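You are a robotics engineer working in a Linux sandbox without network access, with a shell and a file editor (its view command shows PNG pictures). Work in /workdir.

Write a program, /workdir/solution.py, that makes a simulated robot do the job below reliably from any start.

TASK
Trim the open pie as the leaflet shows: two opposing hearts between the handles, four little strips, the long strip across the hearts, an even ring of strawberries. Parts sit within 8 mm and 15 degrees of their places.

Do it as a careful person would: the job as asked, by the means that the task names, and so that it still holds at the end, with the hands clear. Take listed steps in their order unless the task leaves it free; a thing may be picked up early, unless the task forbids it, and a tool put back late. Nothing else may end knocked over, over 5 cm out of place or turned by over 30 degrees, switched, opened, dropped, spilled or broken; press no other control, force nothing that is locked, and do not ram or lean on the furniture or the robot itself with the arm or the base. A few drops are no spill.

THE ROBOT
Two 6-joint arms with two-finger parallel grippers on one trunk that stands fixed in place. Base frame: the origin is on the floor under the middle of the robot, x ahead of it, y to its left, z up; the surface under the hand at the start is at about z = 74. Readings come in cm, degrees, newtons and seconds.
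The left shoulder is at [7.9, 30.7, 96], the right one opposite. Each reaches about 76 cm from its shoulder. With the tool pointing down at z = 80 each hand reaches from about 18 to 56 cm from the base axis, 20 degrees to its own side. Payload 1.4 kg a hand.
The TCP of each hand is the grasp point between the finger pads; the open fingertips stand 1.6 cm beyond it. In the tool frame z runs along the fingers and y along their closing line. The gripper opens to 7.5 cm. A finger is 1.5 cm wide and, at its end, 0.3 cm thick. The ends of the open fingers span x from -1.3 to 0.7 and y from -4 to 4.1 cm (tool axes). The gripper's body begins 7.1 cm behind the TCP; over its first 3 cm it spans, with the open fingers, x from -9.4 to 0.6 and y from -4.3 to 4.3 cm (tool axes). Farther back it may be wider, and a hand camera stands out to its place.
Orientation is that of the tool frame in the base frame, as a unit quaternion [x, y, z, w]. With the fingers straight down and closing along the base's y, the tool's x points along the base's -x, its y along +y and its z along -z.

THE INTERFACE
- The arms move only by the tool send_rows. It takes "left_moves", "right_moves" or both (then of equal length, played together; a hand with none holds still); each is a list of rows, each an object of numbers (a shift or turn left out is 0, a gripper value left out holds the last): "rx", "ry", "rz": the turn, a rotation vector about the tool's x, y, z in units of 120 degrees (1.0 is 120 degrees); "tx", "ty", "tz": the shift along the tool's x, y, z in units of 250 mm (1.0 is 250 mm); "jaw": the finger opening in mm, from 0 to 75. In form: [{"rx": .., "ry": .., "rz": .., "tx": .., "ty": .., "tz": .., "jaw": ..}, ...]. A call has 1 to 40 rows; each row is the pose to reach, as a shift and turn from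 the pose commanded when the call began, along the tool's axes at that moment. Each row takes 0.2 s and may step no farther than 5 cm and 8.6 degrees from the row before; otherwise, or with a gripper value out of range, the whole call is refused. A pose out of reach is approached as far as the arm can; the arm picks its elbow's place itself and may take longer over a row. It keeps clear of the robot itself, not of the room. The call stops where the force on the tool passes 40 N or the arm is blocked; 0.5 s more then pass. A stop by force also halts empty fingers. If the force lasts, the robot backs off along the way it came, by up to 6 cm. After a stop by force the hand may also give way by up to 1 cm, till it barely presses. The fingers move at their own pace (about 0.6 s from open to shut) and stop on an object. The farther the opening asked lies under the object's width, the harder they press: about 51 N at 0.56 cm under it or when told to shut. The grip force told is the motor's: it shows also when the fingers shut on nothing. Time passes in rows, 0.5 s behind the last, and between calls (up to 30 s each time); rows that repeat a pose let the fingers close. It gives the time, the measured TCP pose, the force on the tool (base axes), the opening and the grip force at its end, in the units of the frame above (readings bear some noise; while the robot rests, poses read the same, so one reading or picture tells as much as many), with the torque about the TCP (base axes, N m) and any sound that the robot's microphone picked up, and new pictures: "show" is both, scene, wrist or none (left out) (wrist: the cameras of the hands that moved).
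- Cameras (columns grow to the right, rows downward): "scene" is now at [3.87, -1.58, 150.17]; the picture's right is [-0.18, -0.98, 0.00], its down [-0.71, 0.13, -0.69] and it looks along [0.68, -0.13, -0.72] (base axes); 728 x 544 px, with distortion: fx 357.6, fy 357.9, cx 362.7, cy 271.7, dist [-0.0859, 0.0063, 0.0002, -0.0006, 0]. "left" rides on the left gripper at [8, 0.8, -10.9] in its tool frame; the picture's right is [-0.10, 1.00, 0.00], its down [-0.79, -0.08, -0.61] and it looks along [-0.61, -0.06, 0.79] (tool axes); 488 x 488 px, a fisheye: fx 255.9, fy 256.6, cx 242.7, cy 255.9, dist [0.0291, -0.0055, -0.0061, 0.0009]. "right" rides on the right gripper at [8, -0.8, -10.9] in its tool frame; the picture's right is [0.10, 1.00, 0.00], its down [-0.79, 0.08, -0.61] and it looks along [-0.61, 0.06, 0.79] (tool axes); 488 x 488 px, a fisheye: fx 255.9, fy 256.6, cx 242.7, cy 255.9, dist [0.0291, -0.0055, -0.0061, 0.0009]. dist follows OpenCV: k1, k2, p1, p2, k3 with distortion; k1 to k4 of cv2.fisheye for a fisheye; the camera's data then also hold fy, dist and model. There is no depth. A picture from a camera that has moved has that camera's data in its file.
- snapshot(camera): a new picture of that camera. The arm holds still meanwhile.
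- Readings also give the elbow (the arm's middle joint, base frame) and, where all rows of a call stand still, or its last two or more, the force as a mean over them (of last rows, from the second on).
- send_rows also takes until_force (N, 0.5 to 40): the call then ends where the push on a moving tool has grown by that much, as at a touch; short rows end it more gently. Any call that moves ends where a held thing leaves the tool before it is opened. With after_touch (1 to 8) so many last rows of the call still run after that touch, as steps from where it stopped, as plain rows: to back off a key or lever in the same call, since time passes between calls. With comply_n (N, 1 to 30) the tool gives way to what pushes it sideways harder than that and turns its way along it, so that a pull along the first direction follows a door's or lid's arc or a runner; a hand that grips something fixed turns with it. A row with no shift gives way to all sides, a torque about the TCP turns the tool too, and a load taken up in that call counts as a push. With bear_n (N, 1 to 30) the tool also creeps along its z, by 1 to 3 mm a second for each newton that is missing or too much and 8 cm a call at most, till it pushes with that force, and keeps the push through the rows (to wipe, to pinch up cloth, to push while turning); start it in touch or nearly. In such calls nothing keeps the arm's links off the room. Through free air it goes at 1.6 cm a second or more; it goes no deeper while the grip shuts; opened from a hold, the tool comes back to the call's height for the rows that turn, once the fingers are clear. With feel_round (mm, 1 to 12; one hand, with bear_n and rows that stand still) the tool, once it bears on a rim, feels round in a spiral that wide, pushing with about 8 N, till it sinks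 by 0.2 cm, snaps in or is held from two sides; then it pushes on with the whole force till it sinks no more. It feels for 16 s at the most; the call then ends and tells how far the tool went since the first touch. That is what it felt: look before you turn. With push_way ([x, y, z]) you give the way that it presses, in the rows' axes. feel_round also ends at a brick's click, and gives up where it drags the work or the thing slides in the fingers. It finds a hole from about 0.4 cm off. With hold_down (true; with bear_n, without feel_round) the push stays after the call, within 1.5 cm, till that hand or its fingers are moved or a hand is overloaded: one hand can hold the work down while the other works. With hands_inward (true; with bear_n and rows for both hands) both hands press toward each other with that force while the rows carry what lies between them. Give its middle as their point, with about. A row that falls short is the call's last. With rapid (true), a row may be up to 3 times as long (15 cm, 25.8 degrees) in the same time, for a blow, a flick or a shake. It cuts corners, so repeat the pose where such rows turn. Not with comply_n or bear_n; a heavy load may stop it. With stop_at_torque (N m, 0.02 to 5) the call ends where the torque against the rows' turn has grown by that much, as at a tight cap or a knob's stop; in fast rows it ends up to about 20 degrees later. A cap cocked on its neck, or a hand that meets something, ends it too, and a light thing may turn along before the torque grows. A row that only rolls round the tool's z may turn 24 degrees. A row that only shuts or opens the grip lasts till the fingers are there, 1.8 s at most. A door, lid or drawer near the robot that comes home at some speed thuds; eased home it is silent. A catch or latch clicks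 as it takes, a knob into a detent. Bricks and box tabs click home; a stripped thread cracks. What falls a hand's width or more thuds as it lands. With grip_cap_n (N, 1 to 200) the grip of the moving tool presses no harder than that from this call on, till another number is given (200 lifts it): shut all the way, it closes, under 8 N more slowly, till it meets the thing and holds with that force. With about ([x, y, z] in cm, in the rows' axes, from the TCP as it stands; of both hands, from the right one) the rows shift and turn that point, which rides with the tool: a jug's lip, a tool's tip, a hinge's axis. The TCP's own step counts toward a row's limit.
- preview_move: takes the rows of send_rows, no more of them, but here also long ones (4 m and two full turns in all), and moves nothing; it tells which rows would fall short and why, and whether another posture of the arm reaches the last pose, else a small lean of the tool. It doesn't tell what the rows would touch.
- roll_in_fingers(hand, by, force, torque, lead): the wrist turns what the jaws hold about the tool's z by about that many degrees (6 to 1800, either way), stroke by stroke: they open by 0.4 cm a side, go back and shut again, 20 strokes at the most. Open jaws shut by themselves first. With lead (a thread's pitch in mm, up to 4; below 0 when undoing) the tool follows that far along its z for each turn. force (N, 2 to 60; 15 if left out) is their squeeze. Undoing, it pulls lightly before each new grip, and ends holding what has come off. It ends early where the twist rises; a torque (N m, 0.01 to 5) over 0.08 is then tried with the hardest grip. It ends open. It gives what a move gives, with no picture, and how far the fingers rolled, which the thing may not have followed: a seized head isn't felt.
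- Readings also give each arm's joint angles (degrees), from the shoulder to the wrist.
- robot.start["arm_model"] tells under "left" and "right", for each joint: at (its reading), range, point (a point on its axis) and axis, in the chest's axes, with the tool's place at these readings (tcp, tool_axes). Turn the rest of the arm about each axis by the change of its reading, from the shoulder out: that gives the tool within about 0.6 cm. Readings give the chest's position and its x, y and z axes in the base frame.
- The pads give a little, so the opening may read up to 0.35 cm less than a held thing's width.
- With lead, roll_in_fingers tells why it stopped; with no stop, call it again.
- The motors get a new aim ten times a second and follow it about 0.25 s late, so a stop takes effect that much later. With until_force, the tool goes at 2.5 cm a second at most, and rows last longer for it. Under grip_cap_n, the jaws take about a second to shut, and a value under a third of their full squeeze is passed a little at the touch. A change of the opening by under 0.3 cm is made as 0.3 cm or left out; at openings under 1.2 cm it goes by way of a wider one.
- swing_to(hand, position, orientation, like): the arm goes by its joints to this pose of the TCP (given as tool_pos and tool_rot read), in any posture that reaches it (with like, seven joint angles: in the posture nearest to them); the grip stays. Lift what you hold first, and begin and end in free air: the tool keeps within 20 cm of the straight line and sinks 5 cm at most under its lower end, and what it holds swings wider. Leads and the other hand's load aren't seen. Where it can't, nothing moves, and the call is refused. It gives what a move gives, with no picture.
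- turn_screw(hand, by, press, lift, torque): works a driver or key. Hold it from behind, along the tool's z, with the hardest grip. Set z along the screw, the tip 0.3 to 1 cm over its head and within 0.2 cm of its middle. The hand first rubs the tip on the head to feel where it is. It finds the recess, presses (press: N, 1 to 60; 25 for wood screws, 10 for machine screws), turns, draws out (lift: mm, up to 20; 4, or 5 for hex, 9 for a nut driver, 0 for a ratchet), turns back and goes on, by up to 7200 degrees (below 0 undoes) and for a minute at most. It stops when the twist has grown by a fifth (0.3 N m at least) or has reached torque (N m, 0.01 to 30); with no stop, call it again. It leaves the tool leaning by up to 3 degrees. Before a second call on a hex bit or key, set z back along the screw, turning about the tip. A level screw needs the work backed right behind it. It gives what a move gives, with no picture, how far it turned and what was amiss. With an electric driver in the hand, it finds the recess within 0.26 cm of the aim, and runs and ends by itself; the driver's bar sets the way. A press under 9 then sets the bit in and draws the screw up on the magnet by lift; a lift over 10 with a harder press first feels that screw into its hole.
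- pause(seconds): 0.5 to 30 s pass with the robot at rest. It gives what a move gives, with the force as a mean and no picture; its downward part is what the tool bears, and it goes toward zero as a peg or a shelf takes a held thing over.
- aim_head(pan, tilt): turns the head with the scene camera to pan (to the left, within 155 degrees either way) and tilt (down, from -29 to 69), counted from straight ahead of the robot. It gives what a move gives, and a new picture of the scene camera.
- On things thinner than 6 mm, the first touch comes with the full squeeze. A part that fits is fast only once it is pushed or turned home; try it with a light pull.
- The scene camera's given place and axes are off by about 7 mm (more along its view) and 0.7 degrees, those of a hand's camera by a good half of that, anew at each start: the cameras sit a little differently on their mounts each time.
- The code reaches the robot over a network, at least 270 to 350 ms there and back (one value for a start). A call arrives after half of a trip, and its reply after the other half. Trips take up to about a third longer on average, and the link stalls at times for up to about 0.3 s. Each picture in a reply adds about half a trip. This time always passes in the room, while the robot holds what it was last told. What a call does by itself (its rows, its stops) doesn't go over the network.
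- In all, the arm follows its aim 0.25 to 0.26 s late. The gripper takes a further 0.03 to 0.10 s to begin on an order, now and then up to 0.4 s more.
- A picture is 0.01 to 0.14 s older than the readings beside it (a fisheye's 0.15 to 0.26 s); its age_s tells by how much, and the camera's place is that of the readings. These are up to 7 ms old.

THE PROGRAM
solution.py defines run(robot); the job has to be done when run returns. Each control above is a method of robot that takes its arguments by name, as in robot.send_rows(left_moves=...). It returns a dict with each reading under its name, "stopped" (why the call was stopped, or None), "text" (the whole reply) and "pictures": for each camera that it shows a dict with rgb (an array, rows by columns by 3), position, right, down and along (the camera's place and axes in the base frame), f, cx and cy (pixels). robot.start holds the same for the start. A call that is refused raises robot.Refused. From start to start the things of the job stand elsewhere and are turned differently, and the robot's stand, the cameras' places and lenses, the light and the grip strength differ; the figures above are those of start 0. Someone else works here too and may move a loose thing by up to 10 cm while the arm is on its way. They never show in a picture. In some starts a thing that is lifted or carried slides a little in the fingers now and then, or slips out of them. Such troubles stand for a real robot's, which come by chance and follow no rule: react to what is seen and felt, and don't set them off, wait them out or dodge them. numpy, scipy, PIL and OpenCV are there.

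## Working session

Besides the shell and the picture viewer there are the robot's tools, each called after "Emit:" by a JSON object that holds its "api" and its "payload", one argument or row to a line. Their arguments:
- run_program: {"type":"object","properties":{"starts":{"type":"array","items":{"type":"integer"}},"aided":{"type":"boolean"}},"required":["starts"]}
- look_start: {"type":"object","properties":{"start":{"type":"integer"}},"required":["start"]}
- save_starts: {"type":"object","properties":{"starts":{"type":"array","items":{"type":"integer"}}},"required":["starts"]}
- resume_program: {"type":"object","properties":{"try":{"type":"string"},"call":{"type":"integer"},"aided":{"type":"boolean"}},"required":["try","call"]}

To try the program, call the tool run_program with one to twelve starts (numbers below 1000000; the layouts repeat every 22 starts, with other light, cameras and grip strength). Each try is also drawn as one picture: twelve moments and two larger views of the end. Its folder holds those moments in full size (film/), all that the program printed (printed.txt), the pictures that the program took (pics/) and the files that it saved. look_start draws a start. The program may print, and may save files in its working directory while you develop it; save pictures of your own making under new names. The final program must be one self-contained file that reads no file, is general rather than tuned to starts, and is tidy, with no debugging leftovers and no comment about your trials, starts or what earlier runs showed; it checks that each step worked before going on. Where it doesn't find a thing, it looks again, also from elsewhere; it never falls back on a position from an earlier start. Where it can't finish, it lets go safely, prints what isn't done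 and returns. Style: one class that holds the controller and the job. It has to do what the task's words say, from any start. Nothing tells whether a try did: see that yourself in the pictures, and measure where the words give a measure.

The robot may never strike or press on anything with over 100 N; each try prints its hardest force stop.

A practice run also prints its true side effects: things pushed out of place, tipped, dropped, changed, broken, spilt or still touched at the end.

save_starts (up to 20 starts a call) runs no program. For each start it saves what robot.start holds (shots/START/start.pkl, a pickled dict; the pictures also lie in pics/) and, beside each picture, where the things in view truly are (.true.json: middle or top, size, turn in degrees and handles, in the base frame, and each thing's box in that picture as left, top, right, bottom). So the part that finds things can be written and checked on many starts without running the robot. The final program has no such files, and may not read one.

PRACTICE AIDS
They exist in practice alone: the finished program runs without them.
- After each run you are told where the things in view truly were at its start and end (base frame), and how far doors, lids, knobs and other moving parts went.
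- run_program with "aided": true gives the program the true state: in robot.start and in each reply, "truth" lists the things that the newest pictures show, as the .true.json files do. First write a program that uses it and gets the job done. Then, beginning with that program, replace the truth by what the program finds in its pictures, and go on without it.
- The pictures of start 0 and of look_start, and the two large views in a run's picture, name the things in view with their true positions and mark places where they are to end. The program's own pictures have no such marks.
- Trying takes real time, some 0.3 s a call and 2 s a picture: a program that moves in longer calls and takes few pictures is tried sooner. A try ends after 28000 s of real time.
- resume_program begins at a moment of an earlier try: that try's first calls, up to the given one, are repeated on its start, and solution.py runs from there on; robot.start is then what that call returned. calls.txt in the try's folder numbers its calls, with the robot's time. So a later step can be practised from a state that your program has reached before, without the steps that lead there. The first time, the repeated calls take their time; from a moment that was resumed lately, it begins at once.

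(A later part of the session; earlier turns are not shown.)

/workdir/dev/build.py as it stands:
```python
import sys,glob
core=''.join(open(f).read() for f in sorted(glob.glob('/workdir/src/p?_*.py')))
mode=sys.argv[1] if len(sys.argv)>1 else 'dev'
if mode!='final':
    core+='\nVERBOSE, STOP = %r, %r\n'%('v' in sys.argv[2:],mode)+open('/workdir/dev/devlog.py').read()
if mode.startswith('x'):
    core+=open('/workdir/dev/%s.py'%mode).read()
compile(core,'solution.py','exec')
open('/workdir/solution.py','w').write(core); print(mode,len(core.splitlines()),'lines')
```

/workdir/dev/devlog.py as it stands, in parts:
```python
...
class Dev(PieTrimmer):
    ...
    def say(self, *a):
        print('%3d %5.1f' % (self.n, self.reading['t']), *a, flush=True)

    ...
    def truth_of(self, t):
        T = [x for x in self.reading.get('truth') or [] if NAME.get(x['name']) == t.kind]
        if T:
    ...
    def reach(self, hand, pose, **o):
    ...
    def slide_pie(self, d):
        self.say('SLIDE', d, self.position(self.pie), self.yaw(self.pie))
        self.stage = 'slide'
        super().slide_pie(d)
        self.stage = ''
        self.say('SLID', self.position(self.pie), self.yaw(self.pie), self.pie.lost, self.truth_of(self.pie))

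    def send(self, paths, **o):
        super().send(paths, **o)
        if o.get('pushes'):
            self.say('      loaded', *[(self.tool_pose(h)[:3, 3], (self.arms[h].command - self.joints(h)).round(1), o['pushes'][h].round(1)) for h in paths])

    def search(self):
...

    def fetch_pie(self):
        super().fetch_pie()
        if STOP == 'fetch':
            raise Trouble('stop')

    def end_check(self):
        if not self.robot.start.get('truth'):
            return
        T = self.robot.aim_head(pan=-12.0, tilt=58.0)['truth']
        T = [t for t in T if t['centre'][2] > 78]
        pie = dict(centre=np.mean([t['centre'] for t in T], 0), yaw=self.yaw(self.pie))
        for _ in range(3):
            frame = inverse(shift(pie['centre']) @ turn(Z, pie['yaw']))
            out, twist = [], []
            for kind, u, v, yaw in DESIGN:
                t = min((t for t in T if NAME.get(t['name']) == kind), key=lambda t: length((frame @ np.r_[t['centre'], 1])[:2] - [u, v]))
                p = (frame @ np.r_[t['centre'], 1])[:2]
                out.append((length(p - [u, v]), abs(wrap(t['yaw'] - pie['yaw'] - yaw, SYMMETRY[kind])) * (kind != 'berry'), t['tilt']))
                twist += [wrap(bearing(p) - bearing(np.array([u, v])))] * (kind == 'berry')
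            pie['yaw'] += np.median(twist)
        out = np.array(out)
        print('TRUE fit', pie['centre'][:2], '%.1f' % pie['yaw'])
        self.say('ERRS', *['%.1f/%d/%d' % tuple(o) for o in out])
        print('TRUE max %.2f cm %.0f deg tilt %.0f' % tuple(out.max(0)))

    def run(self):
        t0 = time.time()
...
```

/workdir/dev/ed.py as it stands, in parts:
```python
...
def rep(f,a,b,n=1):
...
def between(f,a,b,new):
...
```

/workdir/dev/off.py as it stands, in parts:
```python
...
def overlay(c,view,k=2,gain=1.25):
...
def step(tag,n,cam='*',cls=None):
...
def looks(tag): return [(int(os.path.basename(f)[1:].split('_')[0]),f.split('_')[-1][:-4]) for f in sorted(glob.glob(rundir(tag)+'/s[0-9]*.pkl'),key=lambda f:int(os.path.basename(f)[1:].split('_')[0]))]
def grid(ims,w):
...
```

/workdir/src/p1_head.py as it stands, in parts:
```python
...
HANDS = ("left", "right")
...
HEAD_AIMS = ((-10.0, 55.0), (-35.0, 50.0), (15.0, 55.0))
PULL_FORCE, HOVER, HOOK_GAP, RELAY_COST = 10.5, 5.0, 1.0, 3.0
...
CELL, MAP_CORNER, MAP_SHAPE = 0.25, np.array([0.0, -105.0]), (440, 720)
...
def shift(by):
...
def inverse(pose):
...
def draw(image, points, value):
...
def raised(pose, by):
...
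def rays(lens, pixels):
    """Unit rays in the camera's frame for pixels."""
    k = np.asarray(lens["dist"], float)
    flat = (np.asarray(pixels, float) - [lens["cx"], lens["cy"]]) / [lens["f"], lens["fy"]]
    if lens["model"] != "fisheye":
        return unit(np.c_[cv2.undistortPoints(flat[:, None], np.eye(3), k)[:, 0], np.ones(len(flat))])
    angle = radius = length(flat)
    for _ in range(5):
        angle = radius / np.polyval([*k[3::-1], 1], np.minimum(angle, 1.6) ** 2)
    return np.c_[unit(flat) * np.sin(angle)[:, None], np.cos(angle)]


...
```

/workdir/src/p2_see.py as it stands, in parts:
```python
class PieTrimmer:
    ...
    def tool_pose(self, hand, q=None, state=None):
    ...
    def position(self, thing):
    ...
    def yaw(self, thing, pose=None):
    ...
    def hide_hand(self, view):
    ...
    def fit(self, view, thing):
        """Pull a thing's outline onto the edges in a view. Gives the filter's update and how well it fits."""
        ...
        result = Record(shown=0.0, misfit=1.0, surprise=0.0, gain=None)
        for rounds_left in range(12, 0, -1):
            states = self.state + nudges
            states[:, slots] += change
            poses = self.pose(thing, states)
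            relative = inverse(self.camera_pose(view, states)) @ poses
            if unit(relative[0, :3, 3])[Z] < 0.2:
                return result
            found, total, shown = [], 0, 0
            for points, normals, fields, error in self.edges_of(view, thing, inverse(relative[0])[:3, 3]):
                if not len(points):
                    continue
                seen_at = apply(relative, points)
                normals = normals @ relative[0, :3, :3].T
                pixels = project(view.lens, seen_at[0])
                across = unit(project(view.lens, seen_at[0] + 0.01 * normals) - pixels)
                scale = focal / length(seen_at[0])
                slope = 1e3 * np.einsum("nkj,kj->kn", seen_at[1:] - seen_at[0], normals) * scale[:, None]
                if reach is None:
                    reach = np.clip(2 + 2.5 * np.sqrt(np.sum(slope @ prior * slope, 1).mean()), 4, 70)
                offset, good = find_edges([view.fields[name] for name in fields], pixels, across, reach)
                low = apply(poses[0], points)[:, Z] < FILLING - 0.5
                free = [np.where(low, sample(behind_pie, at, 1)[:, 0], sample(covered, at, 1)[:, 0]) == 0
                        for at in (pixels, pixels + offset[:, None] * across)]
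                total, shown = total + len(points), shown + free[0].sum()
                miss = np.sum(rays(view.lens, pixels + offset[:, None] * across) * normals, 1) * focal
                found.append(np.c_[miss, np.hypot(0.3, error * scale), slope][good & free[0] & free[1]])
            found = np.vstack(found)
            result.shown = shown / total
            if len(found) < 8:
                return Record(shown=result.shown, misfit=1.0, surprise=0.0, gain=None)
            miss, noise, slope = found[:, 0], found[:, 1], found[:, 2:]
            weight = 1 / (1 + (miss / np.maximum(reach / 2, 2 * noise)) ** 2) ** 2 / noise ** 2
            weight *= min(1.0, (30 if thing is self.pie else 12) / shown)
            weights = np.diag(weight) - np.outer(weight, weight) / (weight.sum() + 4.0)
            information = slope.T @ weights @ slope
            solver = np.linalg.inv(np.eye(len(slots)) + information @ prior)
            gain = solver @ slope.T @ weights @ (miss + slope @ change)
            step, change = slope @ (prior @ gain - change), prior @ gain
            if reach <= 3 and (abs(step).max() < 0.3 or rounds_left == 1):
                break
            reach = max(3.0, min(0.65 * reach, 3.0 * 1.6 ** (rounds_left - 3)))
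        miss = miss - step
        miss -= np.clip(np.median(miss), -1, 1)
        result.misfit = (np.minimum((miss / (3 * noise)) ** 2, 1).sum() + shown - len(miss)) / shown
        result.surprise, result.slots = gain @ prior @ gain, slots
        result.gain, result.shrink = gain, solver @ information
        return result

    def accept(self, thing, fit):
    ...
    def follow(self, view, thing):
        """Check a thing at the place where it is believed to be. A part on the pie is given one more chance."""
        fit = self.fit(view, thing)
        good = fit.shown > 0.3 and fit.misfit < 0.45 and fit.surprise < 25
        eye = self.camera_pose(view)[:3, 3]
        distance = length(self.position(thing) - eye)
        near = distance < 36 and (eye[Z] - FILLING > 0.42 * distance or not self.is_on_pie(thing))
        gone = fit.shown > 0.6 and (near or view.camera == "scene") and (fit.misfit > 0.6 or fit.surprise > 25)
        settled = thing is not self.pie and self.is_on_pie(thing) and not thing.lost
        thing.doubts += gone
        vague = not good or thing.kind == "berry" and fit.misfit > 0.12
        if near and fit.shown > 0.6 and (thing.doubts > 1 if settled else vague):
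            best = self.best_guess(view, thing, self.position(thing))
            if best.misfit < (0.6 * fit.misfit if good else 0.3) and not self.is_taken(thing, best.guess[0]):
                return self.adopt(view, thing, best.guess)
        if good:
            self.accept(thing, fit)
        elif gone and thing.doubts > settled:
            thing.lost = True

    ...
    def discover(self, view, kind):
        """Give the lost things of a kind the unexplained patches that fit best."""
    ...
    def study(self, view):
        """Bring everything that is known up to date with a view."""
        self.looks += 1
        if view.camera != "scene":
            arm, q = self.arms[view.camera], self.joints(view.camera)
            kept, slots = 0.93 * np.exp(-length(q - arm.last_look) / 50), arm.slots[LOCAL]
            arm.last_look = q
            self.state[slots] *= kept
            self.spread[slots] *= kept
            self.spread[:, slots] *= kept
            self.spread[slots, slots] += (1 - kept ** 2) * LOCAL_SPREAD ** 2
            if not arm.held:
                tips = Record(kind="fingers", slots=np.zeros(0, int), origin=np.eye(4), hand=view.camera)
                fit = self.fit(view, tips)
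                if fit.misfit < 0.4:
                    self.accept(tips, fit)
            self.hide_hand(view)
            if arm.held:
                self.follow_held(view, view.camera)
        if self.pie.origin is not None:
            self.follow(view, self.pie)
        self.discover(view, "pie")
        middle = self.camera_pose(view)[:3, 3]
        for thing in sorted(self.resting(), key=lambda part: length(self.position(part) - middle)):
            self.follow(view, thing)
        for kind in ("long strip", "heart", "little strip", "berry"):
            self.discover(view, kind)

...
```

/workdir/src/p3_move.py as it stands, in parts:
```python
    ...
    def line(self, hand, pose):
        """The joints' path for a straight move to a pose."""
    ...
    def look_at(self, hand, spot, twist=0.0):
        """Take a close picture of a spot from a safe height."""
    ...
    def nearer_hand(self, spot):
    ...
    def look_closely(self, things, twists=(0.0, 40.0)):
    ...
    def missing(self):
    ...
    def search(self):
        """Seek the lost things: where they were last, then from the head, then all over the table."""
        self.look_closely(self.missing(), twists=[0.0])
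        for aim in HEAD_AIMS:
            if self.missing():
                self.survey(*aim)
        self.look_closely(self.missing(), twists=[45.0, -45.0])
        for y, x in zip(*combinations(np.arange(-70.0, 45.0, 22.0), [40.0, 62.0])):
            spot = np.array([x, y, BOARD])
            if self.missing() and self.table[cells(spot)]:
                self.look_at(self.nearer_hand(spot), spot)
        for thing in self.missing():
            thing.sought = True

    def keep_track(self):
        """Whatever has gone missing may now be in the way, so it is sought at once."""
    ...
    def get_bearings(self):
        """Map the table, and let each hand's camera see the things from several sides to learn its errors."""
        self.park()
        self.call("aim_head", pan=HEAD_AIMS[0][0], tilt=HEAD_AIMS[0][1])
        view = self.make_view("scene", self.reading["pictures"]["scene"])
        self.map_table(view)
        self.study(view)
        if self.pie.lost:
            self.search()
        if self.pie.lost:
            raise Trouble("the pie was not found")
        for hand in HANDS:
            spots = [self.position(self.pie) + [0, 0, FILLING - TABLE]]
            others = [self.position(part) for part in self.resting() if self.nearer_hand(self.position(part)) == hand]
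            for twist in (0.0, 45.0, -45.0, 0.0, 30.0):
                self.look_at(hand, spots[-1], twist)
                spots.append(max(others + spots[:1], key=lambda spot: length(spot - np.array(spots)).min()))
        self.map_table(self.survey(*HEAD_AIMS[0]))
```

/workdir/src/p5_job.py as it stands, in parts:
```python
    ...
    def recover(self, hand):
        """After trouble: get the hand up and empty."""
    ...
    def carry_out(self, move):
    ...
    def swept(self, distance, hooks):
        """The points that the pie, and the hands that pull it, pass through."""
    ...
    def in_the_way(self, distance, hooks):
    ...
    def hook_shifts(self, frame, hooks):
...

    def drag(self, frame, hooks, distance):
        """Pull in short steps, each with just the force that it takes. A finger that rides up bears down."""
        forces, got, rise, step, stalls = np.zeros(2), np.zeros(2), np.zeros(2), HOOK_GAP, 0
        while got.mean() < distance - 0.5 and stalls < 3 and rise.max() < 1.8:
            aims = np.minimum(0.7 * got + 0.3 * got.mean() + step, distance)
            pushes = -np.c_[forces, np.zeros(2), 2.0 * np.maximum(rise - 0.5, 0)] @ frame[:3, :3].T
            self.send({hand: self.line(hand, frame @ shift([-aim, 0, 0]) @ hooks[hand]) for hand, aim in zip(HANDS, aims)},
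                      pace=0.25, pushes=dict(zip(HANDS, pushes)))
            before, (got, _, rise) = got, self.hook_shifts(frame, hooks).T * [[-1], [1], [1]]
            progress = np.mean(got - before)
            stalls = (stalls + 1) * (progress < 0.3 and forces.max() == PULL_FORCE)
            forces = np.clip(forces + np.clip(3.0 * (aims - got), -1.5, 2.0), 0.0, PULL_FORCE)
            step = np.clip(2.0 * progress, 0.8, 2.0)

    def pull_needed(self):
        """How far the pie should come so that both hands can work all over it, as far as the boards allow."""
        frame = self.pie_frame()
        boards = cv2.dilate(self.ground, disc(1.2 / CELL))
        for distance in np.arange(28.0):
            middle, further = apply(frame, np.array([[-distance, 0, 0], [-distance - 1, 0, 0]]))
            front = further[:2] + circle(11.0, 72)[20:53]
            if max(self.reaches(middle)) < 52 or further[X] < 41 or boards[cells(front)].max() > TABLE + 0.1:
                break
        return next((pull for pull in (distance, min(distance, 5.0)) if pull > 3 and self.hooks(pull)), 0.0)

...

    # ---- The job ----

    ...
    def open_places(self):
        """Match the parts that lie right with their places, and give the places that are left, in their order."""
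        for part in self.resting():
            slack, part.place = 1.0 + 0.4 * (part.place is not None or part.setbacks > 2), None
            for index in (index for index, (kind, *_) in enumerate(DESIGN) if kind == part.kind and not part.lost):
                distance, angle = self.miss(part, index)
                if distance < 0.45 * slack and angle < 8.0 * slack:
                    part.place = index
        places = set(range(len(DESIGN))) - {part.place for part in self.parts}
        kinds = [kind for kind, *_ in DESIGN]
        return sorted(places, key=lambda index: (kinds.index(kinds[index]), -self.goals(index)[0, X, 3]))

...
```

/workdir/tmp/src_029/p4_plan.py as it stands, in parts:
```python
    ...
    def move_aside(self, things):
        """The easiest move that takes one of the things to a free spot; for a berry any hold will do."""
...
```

```bash
cd /workdir && python - <<'E'
import sys; sys.path.insert(0,'dev')
from ed import *
rep('2','found, total, shown = [], 0, 0','found, total, shown, shares = [], 0, 0, 0.0')
rep('2','''                total, shown = total + len(points), shown + free[0].sum()
''','''                total, shown, shares = total + len(points), shown + free[0].sum(), shares + free[0].mean() ** 2
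                share = np.full(len(points), free[0].mean() / len(points))
''')
rep('2','np.c_[miss, np.hypot(0.3, error * scale), slope]','np.c_[miss, np.hypot(0.3, error * scale), share, slope]')
rep('2','miss, noise, slope = found[:, 0], found[:, 1], found[:, 2:]','(miss, noise, share), slope = found[:, :3].T, found[:, 3:]')
rep('2','result.misfit = (np.minimum((miss / (3 * noise)) ** 2, 1).sum() + shown - len(miss)) / shown','result.misfit = 1 - share @ np.maximum(1 - (miss / (3 * noise)) ** 2, 0) / shares')
E
cat > dev/pm2.py <<'E'
from off import *
for tag in sys.argv[1:]:
    L=looks(tag); R={'s':[],'h':[]}
    for n,cam in L[1:140]:
        if cam!='scene' and n%3: continue
        c,v=step(tag,n,cam)
        if cam!='scene': c.hide_hand(v)
        f=c.fit(v,c.pie)
        if f.gain is None or f.shown<.3: continue
        R['s' if cam=='scene' else 'h'].append('%d:%d'%(n,f.misfit*100) if cam=='scene' else '%d'%(f.misfit*100)+'*'*int(f.shown>.6))
    print(tag,'scene',*R['s'],'| hand',*R['h'])
E
cd dev && (python pm2.py 036_start2 036_start6 036_start0 & python pm2.py 036_start8 036_start11 036_start4; wait)
```

```text
036_start8 scene 20:16 | hand 48* 5* 38* 17 29 23* 7 2* 1 3* 89 5* 27 30 4 50 32 52 40 15 17 6 2 15 11 23* 28*
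036_start11 scene 18:19 | hand 56 6* 28 20 8* 12 8 13 21 3 65 17 13 35 14 1 3 3 4 2 80 29* 23* 31* 57
036_start4 scene 19:11 | hand 4 4 31* 1 64 62* 70 66 63 72 63 65 66 65* 58 64* 60 65 65 64* 46 72* 56* 38 38 50 39 56* 72 58
036_start2 scene 19:23 | hand 43* 63 2 20* 17* 12* 3 11* 3 8* 6 13* 17* 17* 16 17* 20 3 59 17 61 75 52* 61* 58 32
036_start6 scene 18:20 | hand 4* 25 27 16 58 19* 13 3 4* 24 11* 13* 48 1 10 0 24 64 2 4 16 2 18 37 2 28* 39*
036_start0 scene 18:30 | hand 56 3* 63 65 74 63 61 61 75 65 67 61 74 66 73 63 70 69 75 66 75 72 82* 23 17 36* 42 36 86 58* 70 40*
```

```bash
cd /workdir/dev && cat > pm3.py <<'E'
from off import *
ims=[]
for tag,want in (('036_start2',2),('036_start8',1),('036_start6',1),('036_start11',2)):
    k=0
    for n,cam in looks(tag)[::-1]:
        if cam=='scene' or n%3: continue
        c,v=step(tag,n,cam); c.hide_hand(v); f=c.fit(v,c.pie)
        if f.gain is not None and f.shown>.5 and f.misfit>.47:
            print(tag,n,cam,'%.2f %.2f'%(f.shown,f.misfit)); c.accept(c.pie,f); ims.append(overlay(c,v,1,1.0)); k+=1
            if k==want: break
cv2.imwrite('/workdir/tmp/a.png',grid(ims,3)[:,:,::-1].clip(0,255))
E
python pm3.py
```

```text
036_start2 357 right 0.71 0.62
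036_start2 354 right 0.69 0.53
036_start8 9 left 0.71 0.49
036_start6 228 right 0.60 0.48
036_start11 414 right 0.53 0.58[ WARN:0@4.579] global loadsave.cpp:1063 imwrite_ Unsupported depth image for selected encoder is fallbacked to CV_8U.
```

View /workdir/tmp/a.png

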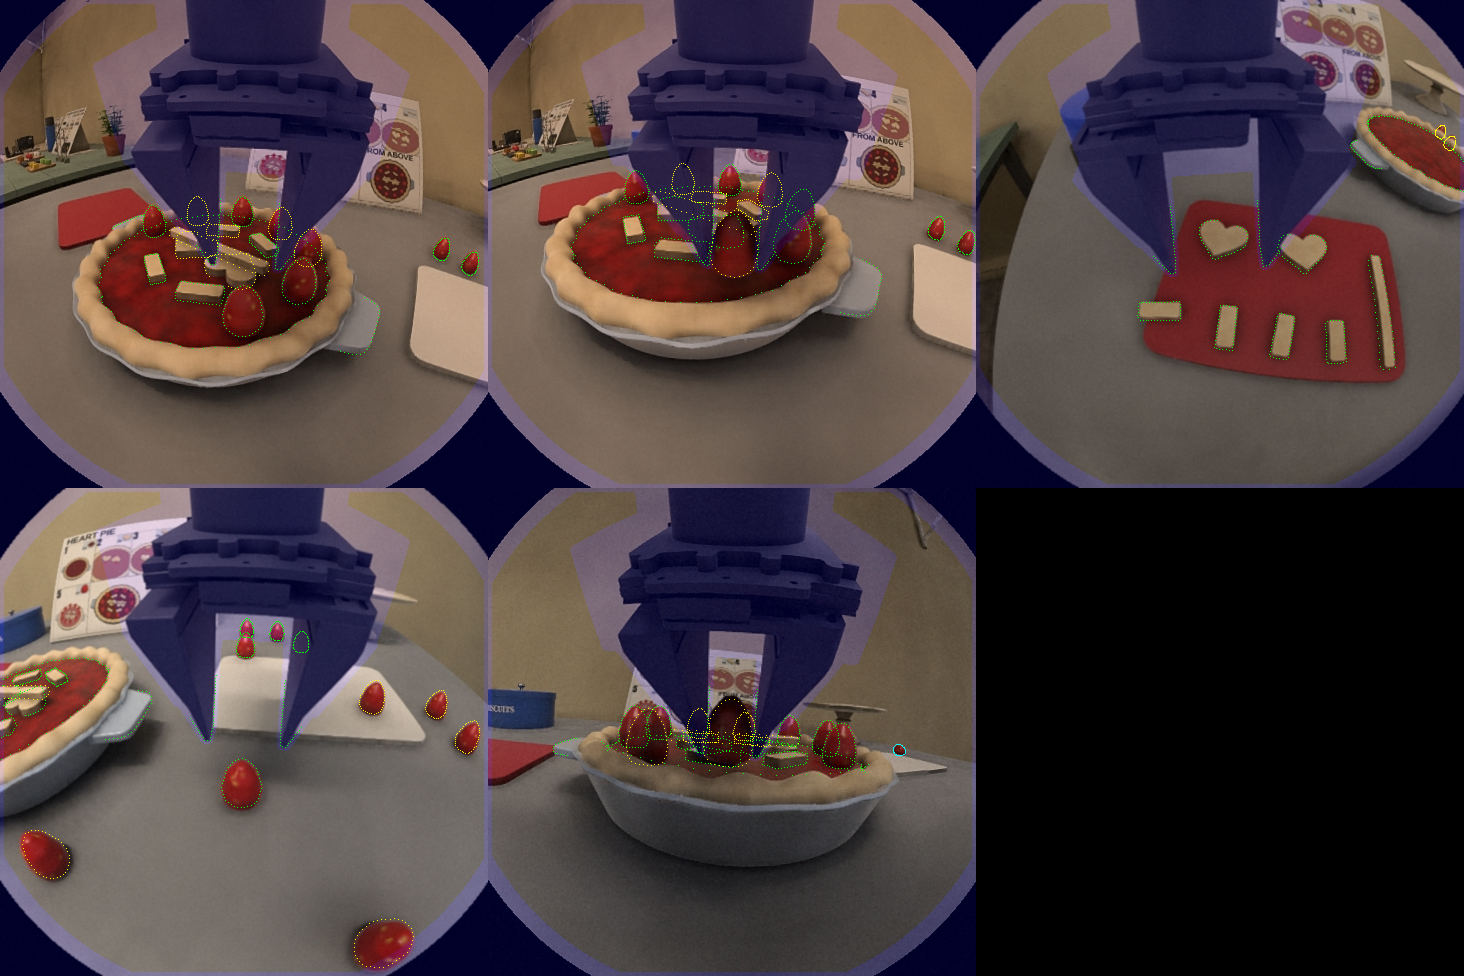

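```bash
cd /workdir && python - <<'E'
import sys; sys.path.insert(0,'dev')
from ed import *
rep('2','found, total, shown, shares = [], 0, 0, 0.0','found, total, shown = [], 0, 0')
rep('2','''                total, shown, shares = total + len(points), shown + free[0].sum(), shares + free[0].mean() ** 2
                share = np.full(len(points), free[0].mean() / len(points))
''','''                total, shown = total + len(points), shown + free[0].sum()
''')
rep('2','np.c_[miss, np.hypot(0.3, error * scale), share, slope]','np.c_[miss, np.hypot(0.3, error * scale), slope]')
rep('2','(miss, noise, share), slope = found[:, :3].T, found[:, 3:]','miss, noise, slope = found[:, 0], found[:, 1], found[:, 2:]')
rep('2','result.misfit = 1 - share @ np.maximum(1 - (miss / (3 * noise)) ** 2, 0) / shares','result.misfit = (np.minimum((miss / (3 * noise)) ** 2, 1).sum() + shown - len(miss)) / shown')
rep('2','if near and fit.shown > 0.6 and (thing.doubts > 1 if settled else vague):','if near and thing is not self.pie and fit.shown > 0.6 and (thing.doubts > 1 if settled else vague):')
rep('2','''        if self.pie.origin is not None:
            self.follow(view, self.pie)
        self.discover(view, "pie")
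''','''        # The crust's crimps repeat, and the handles that settle the pie's turn show best from the head.
        if self.pie.origin is not None and not (self.pie.lost and view.camera == "scene"):
            self.follow(view, self.pie)
        if view.camera == "scene" or self.pie.sought:
            self.discover(view, "pie")
''')
rep('3','''                self.survey(*aim)
        self.look_closely(self.missing(), twists=[45.0, -45.0])''','''                self.survey(*aim)
        for thing in self.missing():
            thing.sought = True
        self.look_closely(self.missing(), twists=[45.0, -45.0])''')
rep('3','''                self.look_at(self.nearer_hand(spot), spot)
        for thing in self.missing():
            thing.sought = True
''','''                self.look_at(self.nearer_hand(spot), spot)
''')
rep('5','''        for hand in HANDS:
            self.reach(hand, raised(self.tool_pose(hand), 3.0), jaw=4.0, look=True)
''','')
between('5','    def drag(self','    def pull_needed','''    def drag(self, frame, hooks, distance):
        """Pull in short steps, each with just the force that it takes, but stop before a finger rides over its handle."""
        forces, got, rise, step, stalls = np.zeros(2), np.zeros(2), np.zeros(2), HOOK_GAP, 0
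        level = self.hook_shifts(frame, hooks)[:, Z]
        while got.mean() < distance - 0.5 and stalls < 3 and np.max(rise - level) < 0.9:
            aims = np.minimum(0.7 * got + 0.3 * got.mean() + step, distance)
            pushes = -np.c_[forces, np.zeros(2), 2.0 * np.maximum(rise - 0.5, 0)] @ frame[:3, :3].T
            self.send({hand: self.line(hand, frame @ shift([-aim, 0, 0]) @ hooks[hand]) for hand, aim in zip(HANDS, aims)},
                      pace=0.25, pushes=dict(zip(HANDS, pushes)))
            before, (got, _, rise) = got, self.hook_shifts(frame, hooks).T * [[-1], [1], [1]]
            progress = np.mean(got - before)
            stalls = (stalls + 1) * (progress < 0.3 and forces.max() == PULL_FORCE)
            forces = np.clip(forces + np.clip(3.0 * (aims - got), -1.5, 2.0), 0.0, PULL_FORCE)
            step = np.clip(2.0 * progress, 0.8, 2.0)

''')
between('5','    def fetch_pie(self','    # ---- The job','''    def clear_way(self):
        """Move aside what stands in the pie's way. Gives how far it can then be pulled."""
        for _ in range(12):
            self.keep_track()
            distance = 0.0 if self.pie.lost else self.pull_needed()
            if not distance:
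                break
            hooks, lane = self.hooks(distance), np.zeros(MAP_SHAPE, np.uint8)
            draw(lane, self.swept(distance, hooks), 1)
            self.reserved, blockers = lane > 0, self.in_the_way(distance, hooks)
            if not blockers:
                return distance
            move = self.move_aside(blockers)
            if move is None:
                break
            self.carry_out(move)
        return 0.0

    def fetch_pie(self):
        """Bring the pie within easy reach, in as many pulls as it takes."""
        for _ in range(6):
            distance = self.clear_way()
            if not distance:
                break
            try:
                self.slide_pie(distance)
            except (Trouble, self.robot.Refused) as trouble:
                print("Trouble:", trouble)
                for hand in HANDS:
                    self.recover(hand)
            self.pie.lost = True
            self.survey(*HEAD_AIMS[0])
        self.reserved[:] = False

''')
rep('5','distance < 0.45 * slack and angle < 8.0 * slack','distance < 0.5 * slack and angle < 8.5 * slack')
rep('5','slack, part.place = 1.0 + 0.4 *','slack, part.place = 1.0 + 0.3 *')
rep('dev/devlog.py',"""            pie['yaw'] += np.median(twist)
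        out = np.array(out)""","""            pie['yaw'] += np.median(twist)
            good = [k for k in range(17) if out[k][0] < 2]
            pie['centre'] = np.array(pie['centre'], float)
            pie['centre'][:2] += inverse(frame)[:2, :2] @ np.mean([offs[k] for k in good], 0)
        out = np.array(out)
        print('TRUE count', len(T))
        out[7 + np.argmax(out[7:, 0]), 0] *= len(T) > 16""")
rep('dev/devlog.py',"out, twist = [], []","out, twist, offs = [], [], []")
rep('dev/devlog.py',"                twist += [","                offs.append(p - [u, v])\n                twist += [")
rep('dev/devlog.py',"for _ in range(3):\n            frame","for _ in range(5):\n            frame")
rep('dev/devlog.py',"""        self.say('SLID', self.position(self.pie), self.yaw(self.pie), self.pie.lost, self.truth_of(self.pie))
""","""        self.say('SLID', self.position(self.pie), self.yaw(self.pie), self.pie.lost, self.truth_of(self.pie))

    def survey(self, *a):
        view = super().survey(*a)
        self.say('SURVEYED', *((self.position(self.pie), '%.1f' % self.yaw(self.pie), self.pie.lost, self.truth_of(self.pie)) if self.pie.origin is not None else ()))
        return view
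""")
E
python dev/build.py dev; grep -n "STOPPED" runs/037_start1/log.txt | head -3 | cut -c1-250
```

```text
dev 1795 lines
40:152 268.9 STOPPED stopped in row 2 (left hand): the held thing left the tool; the commanded pose is now the measured one
41:204 334.5 STOPPED stopped in row 2 (left hand): the held thing left the tool; the commanded pose is now the measured one
42:208 339.4 STOPPED stopped in row 2 (left hand): the held thing left the tool; the commanded pose is now the measured one
```

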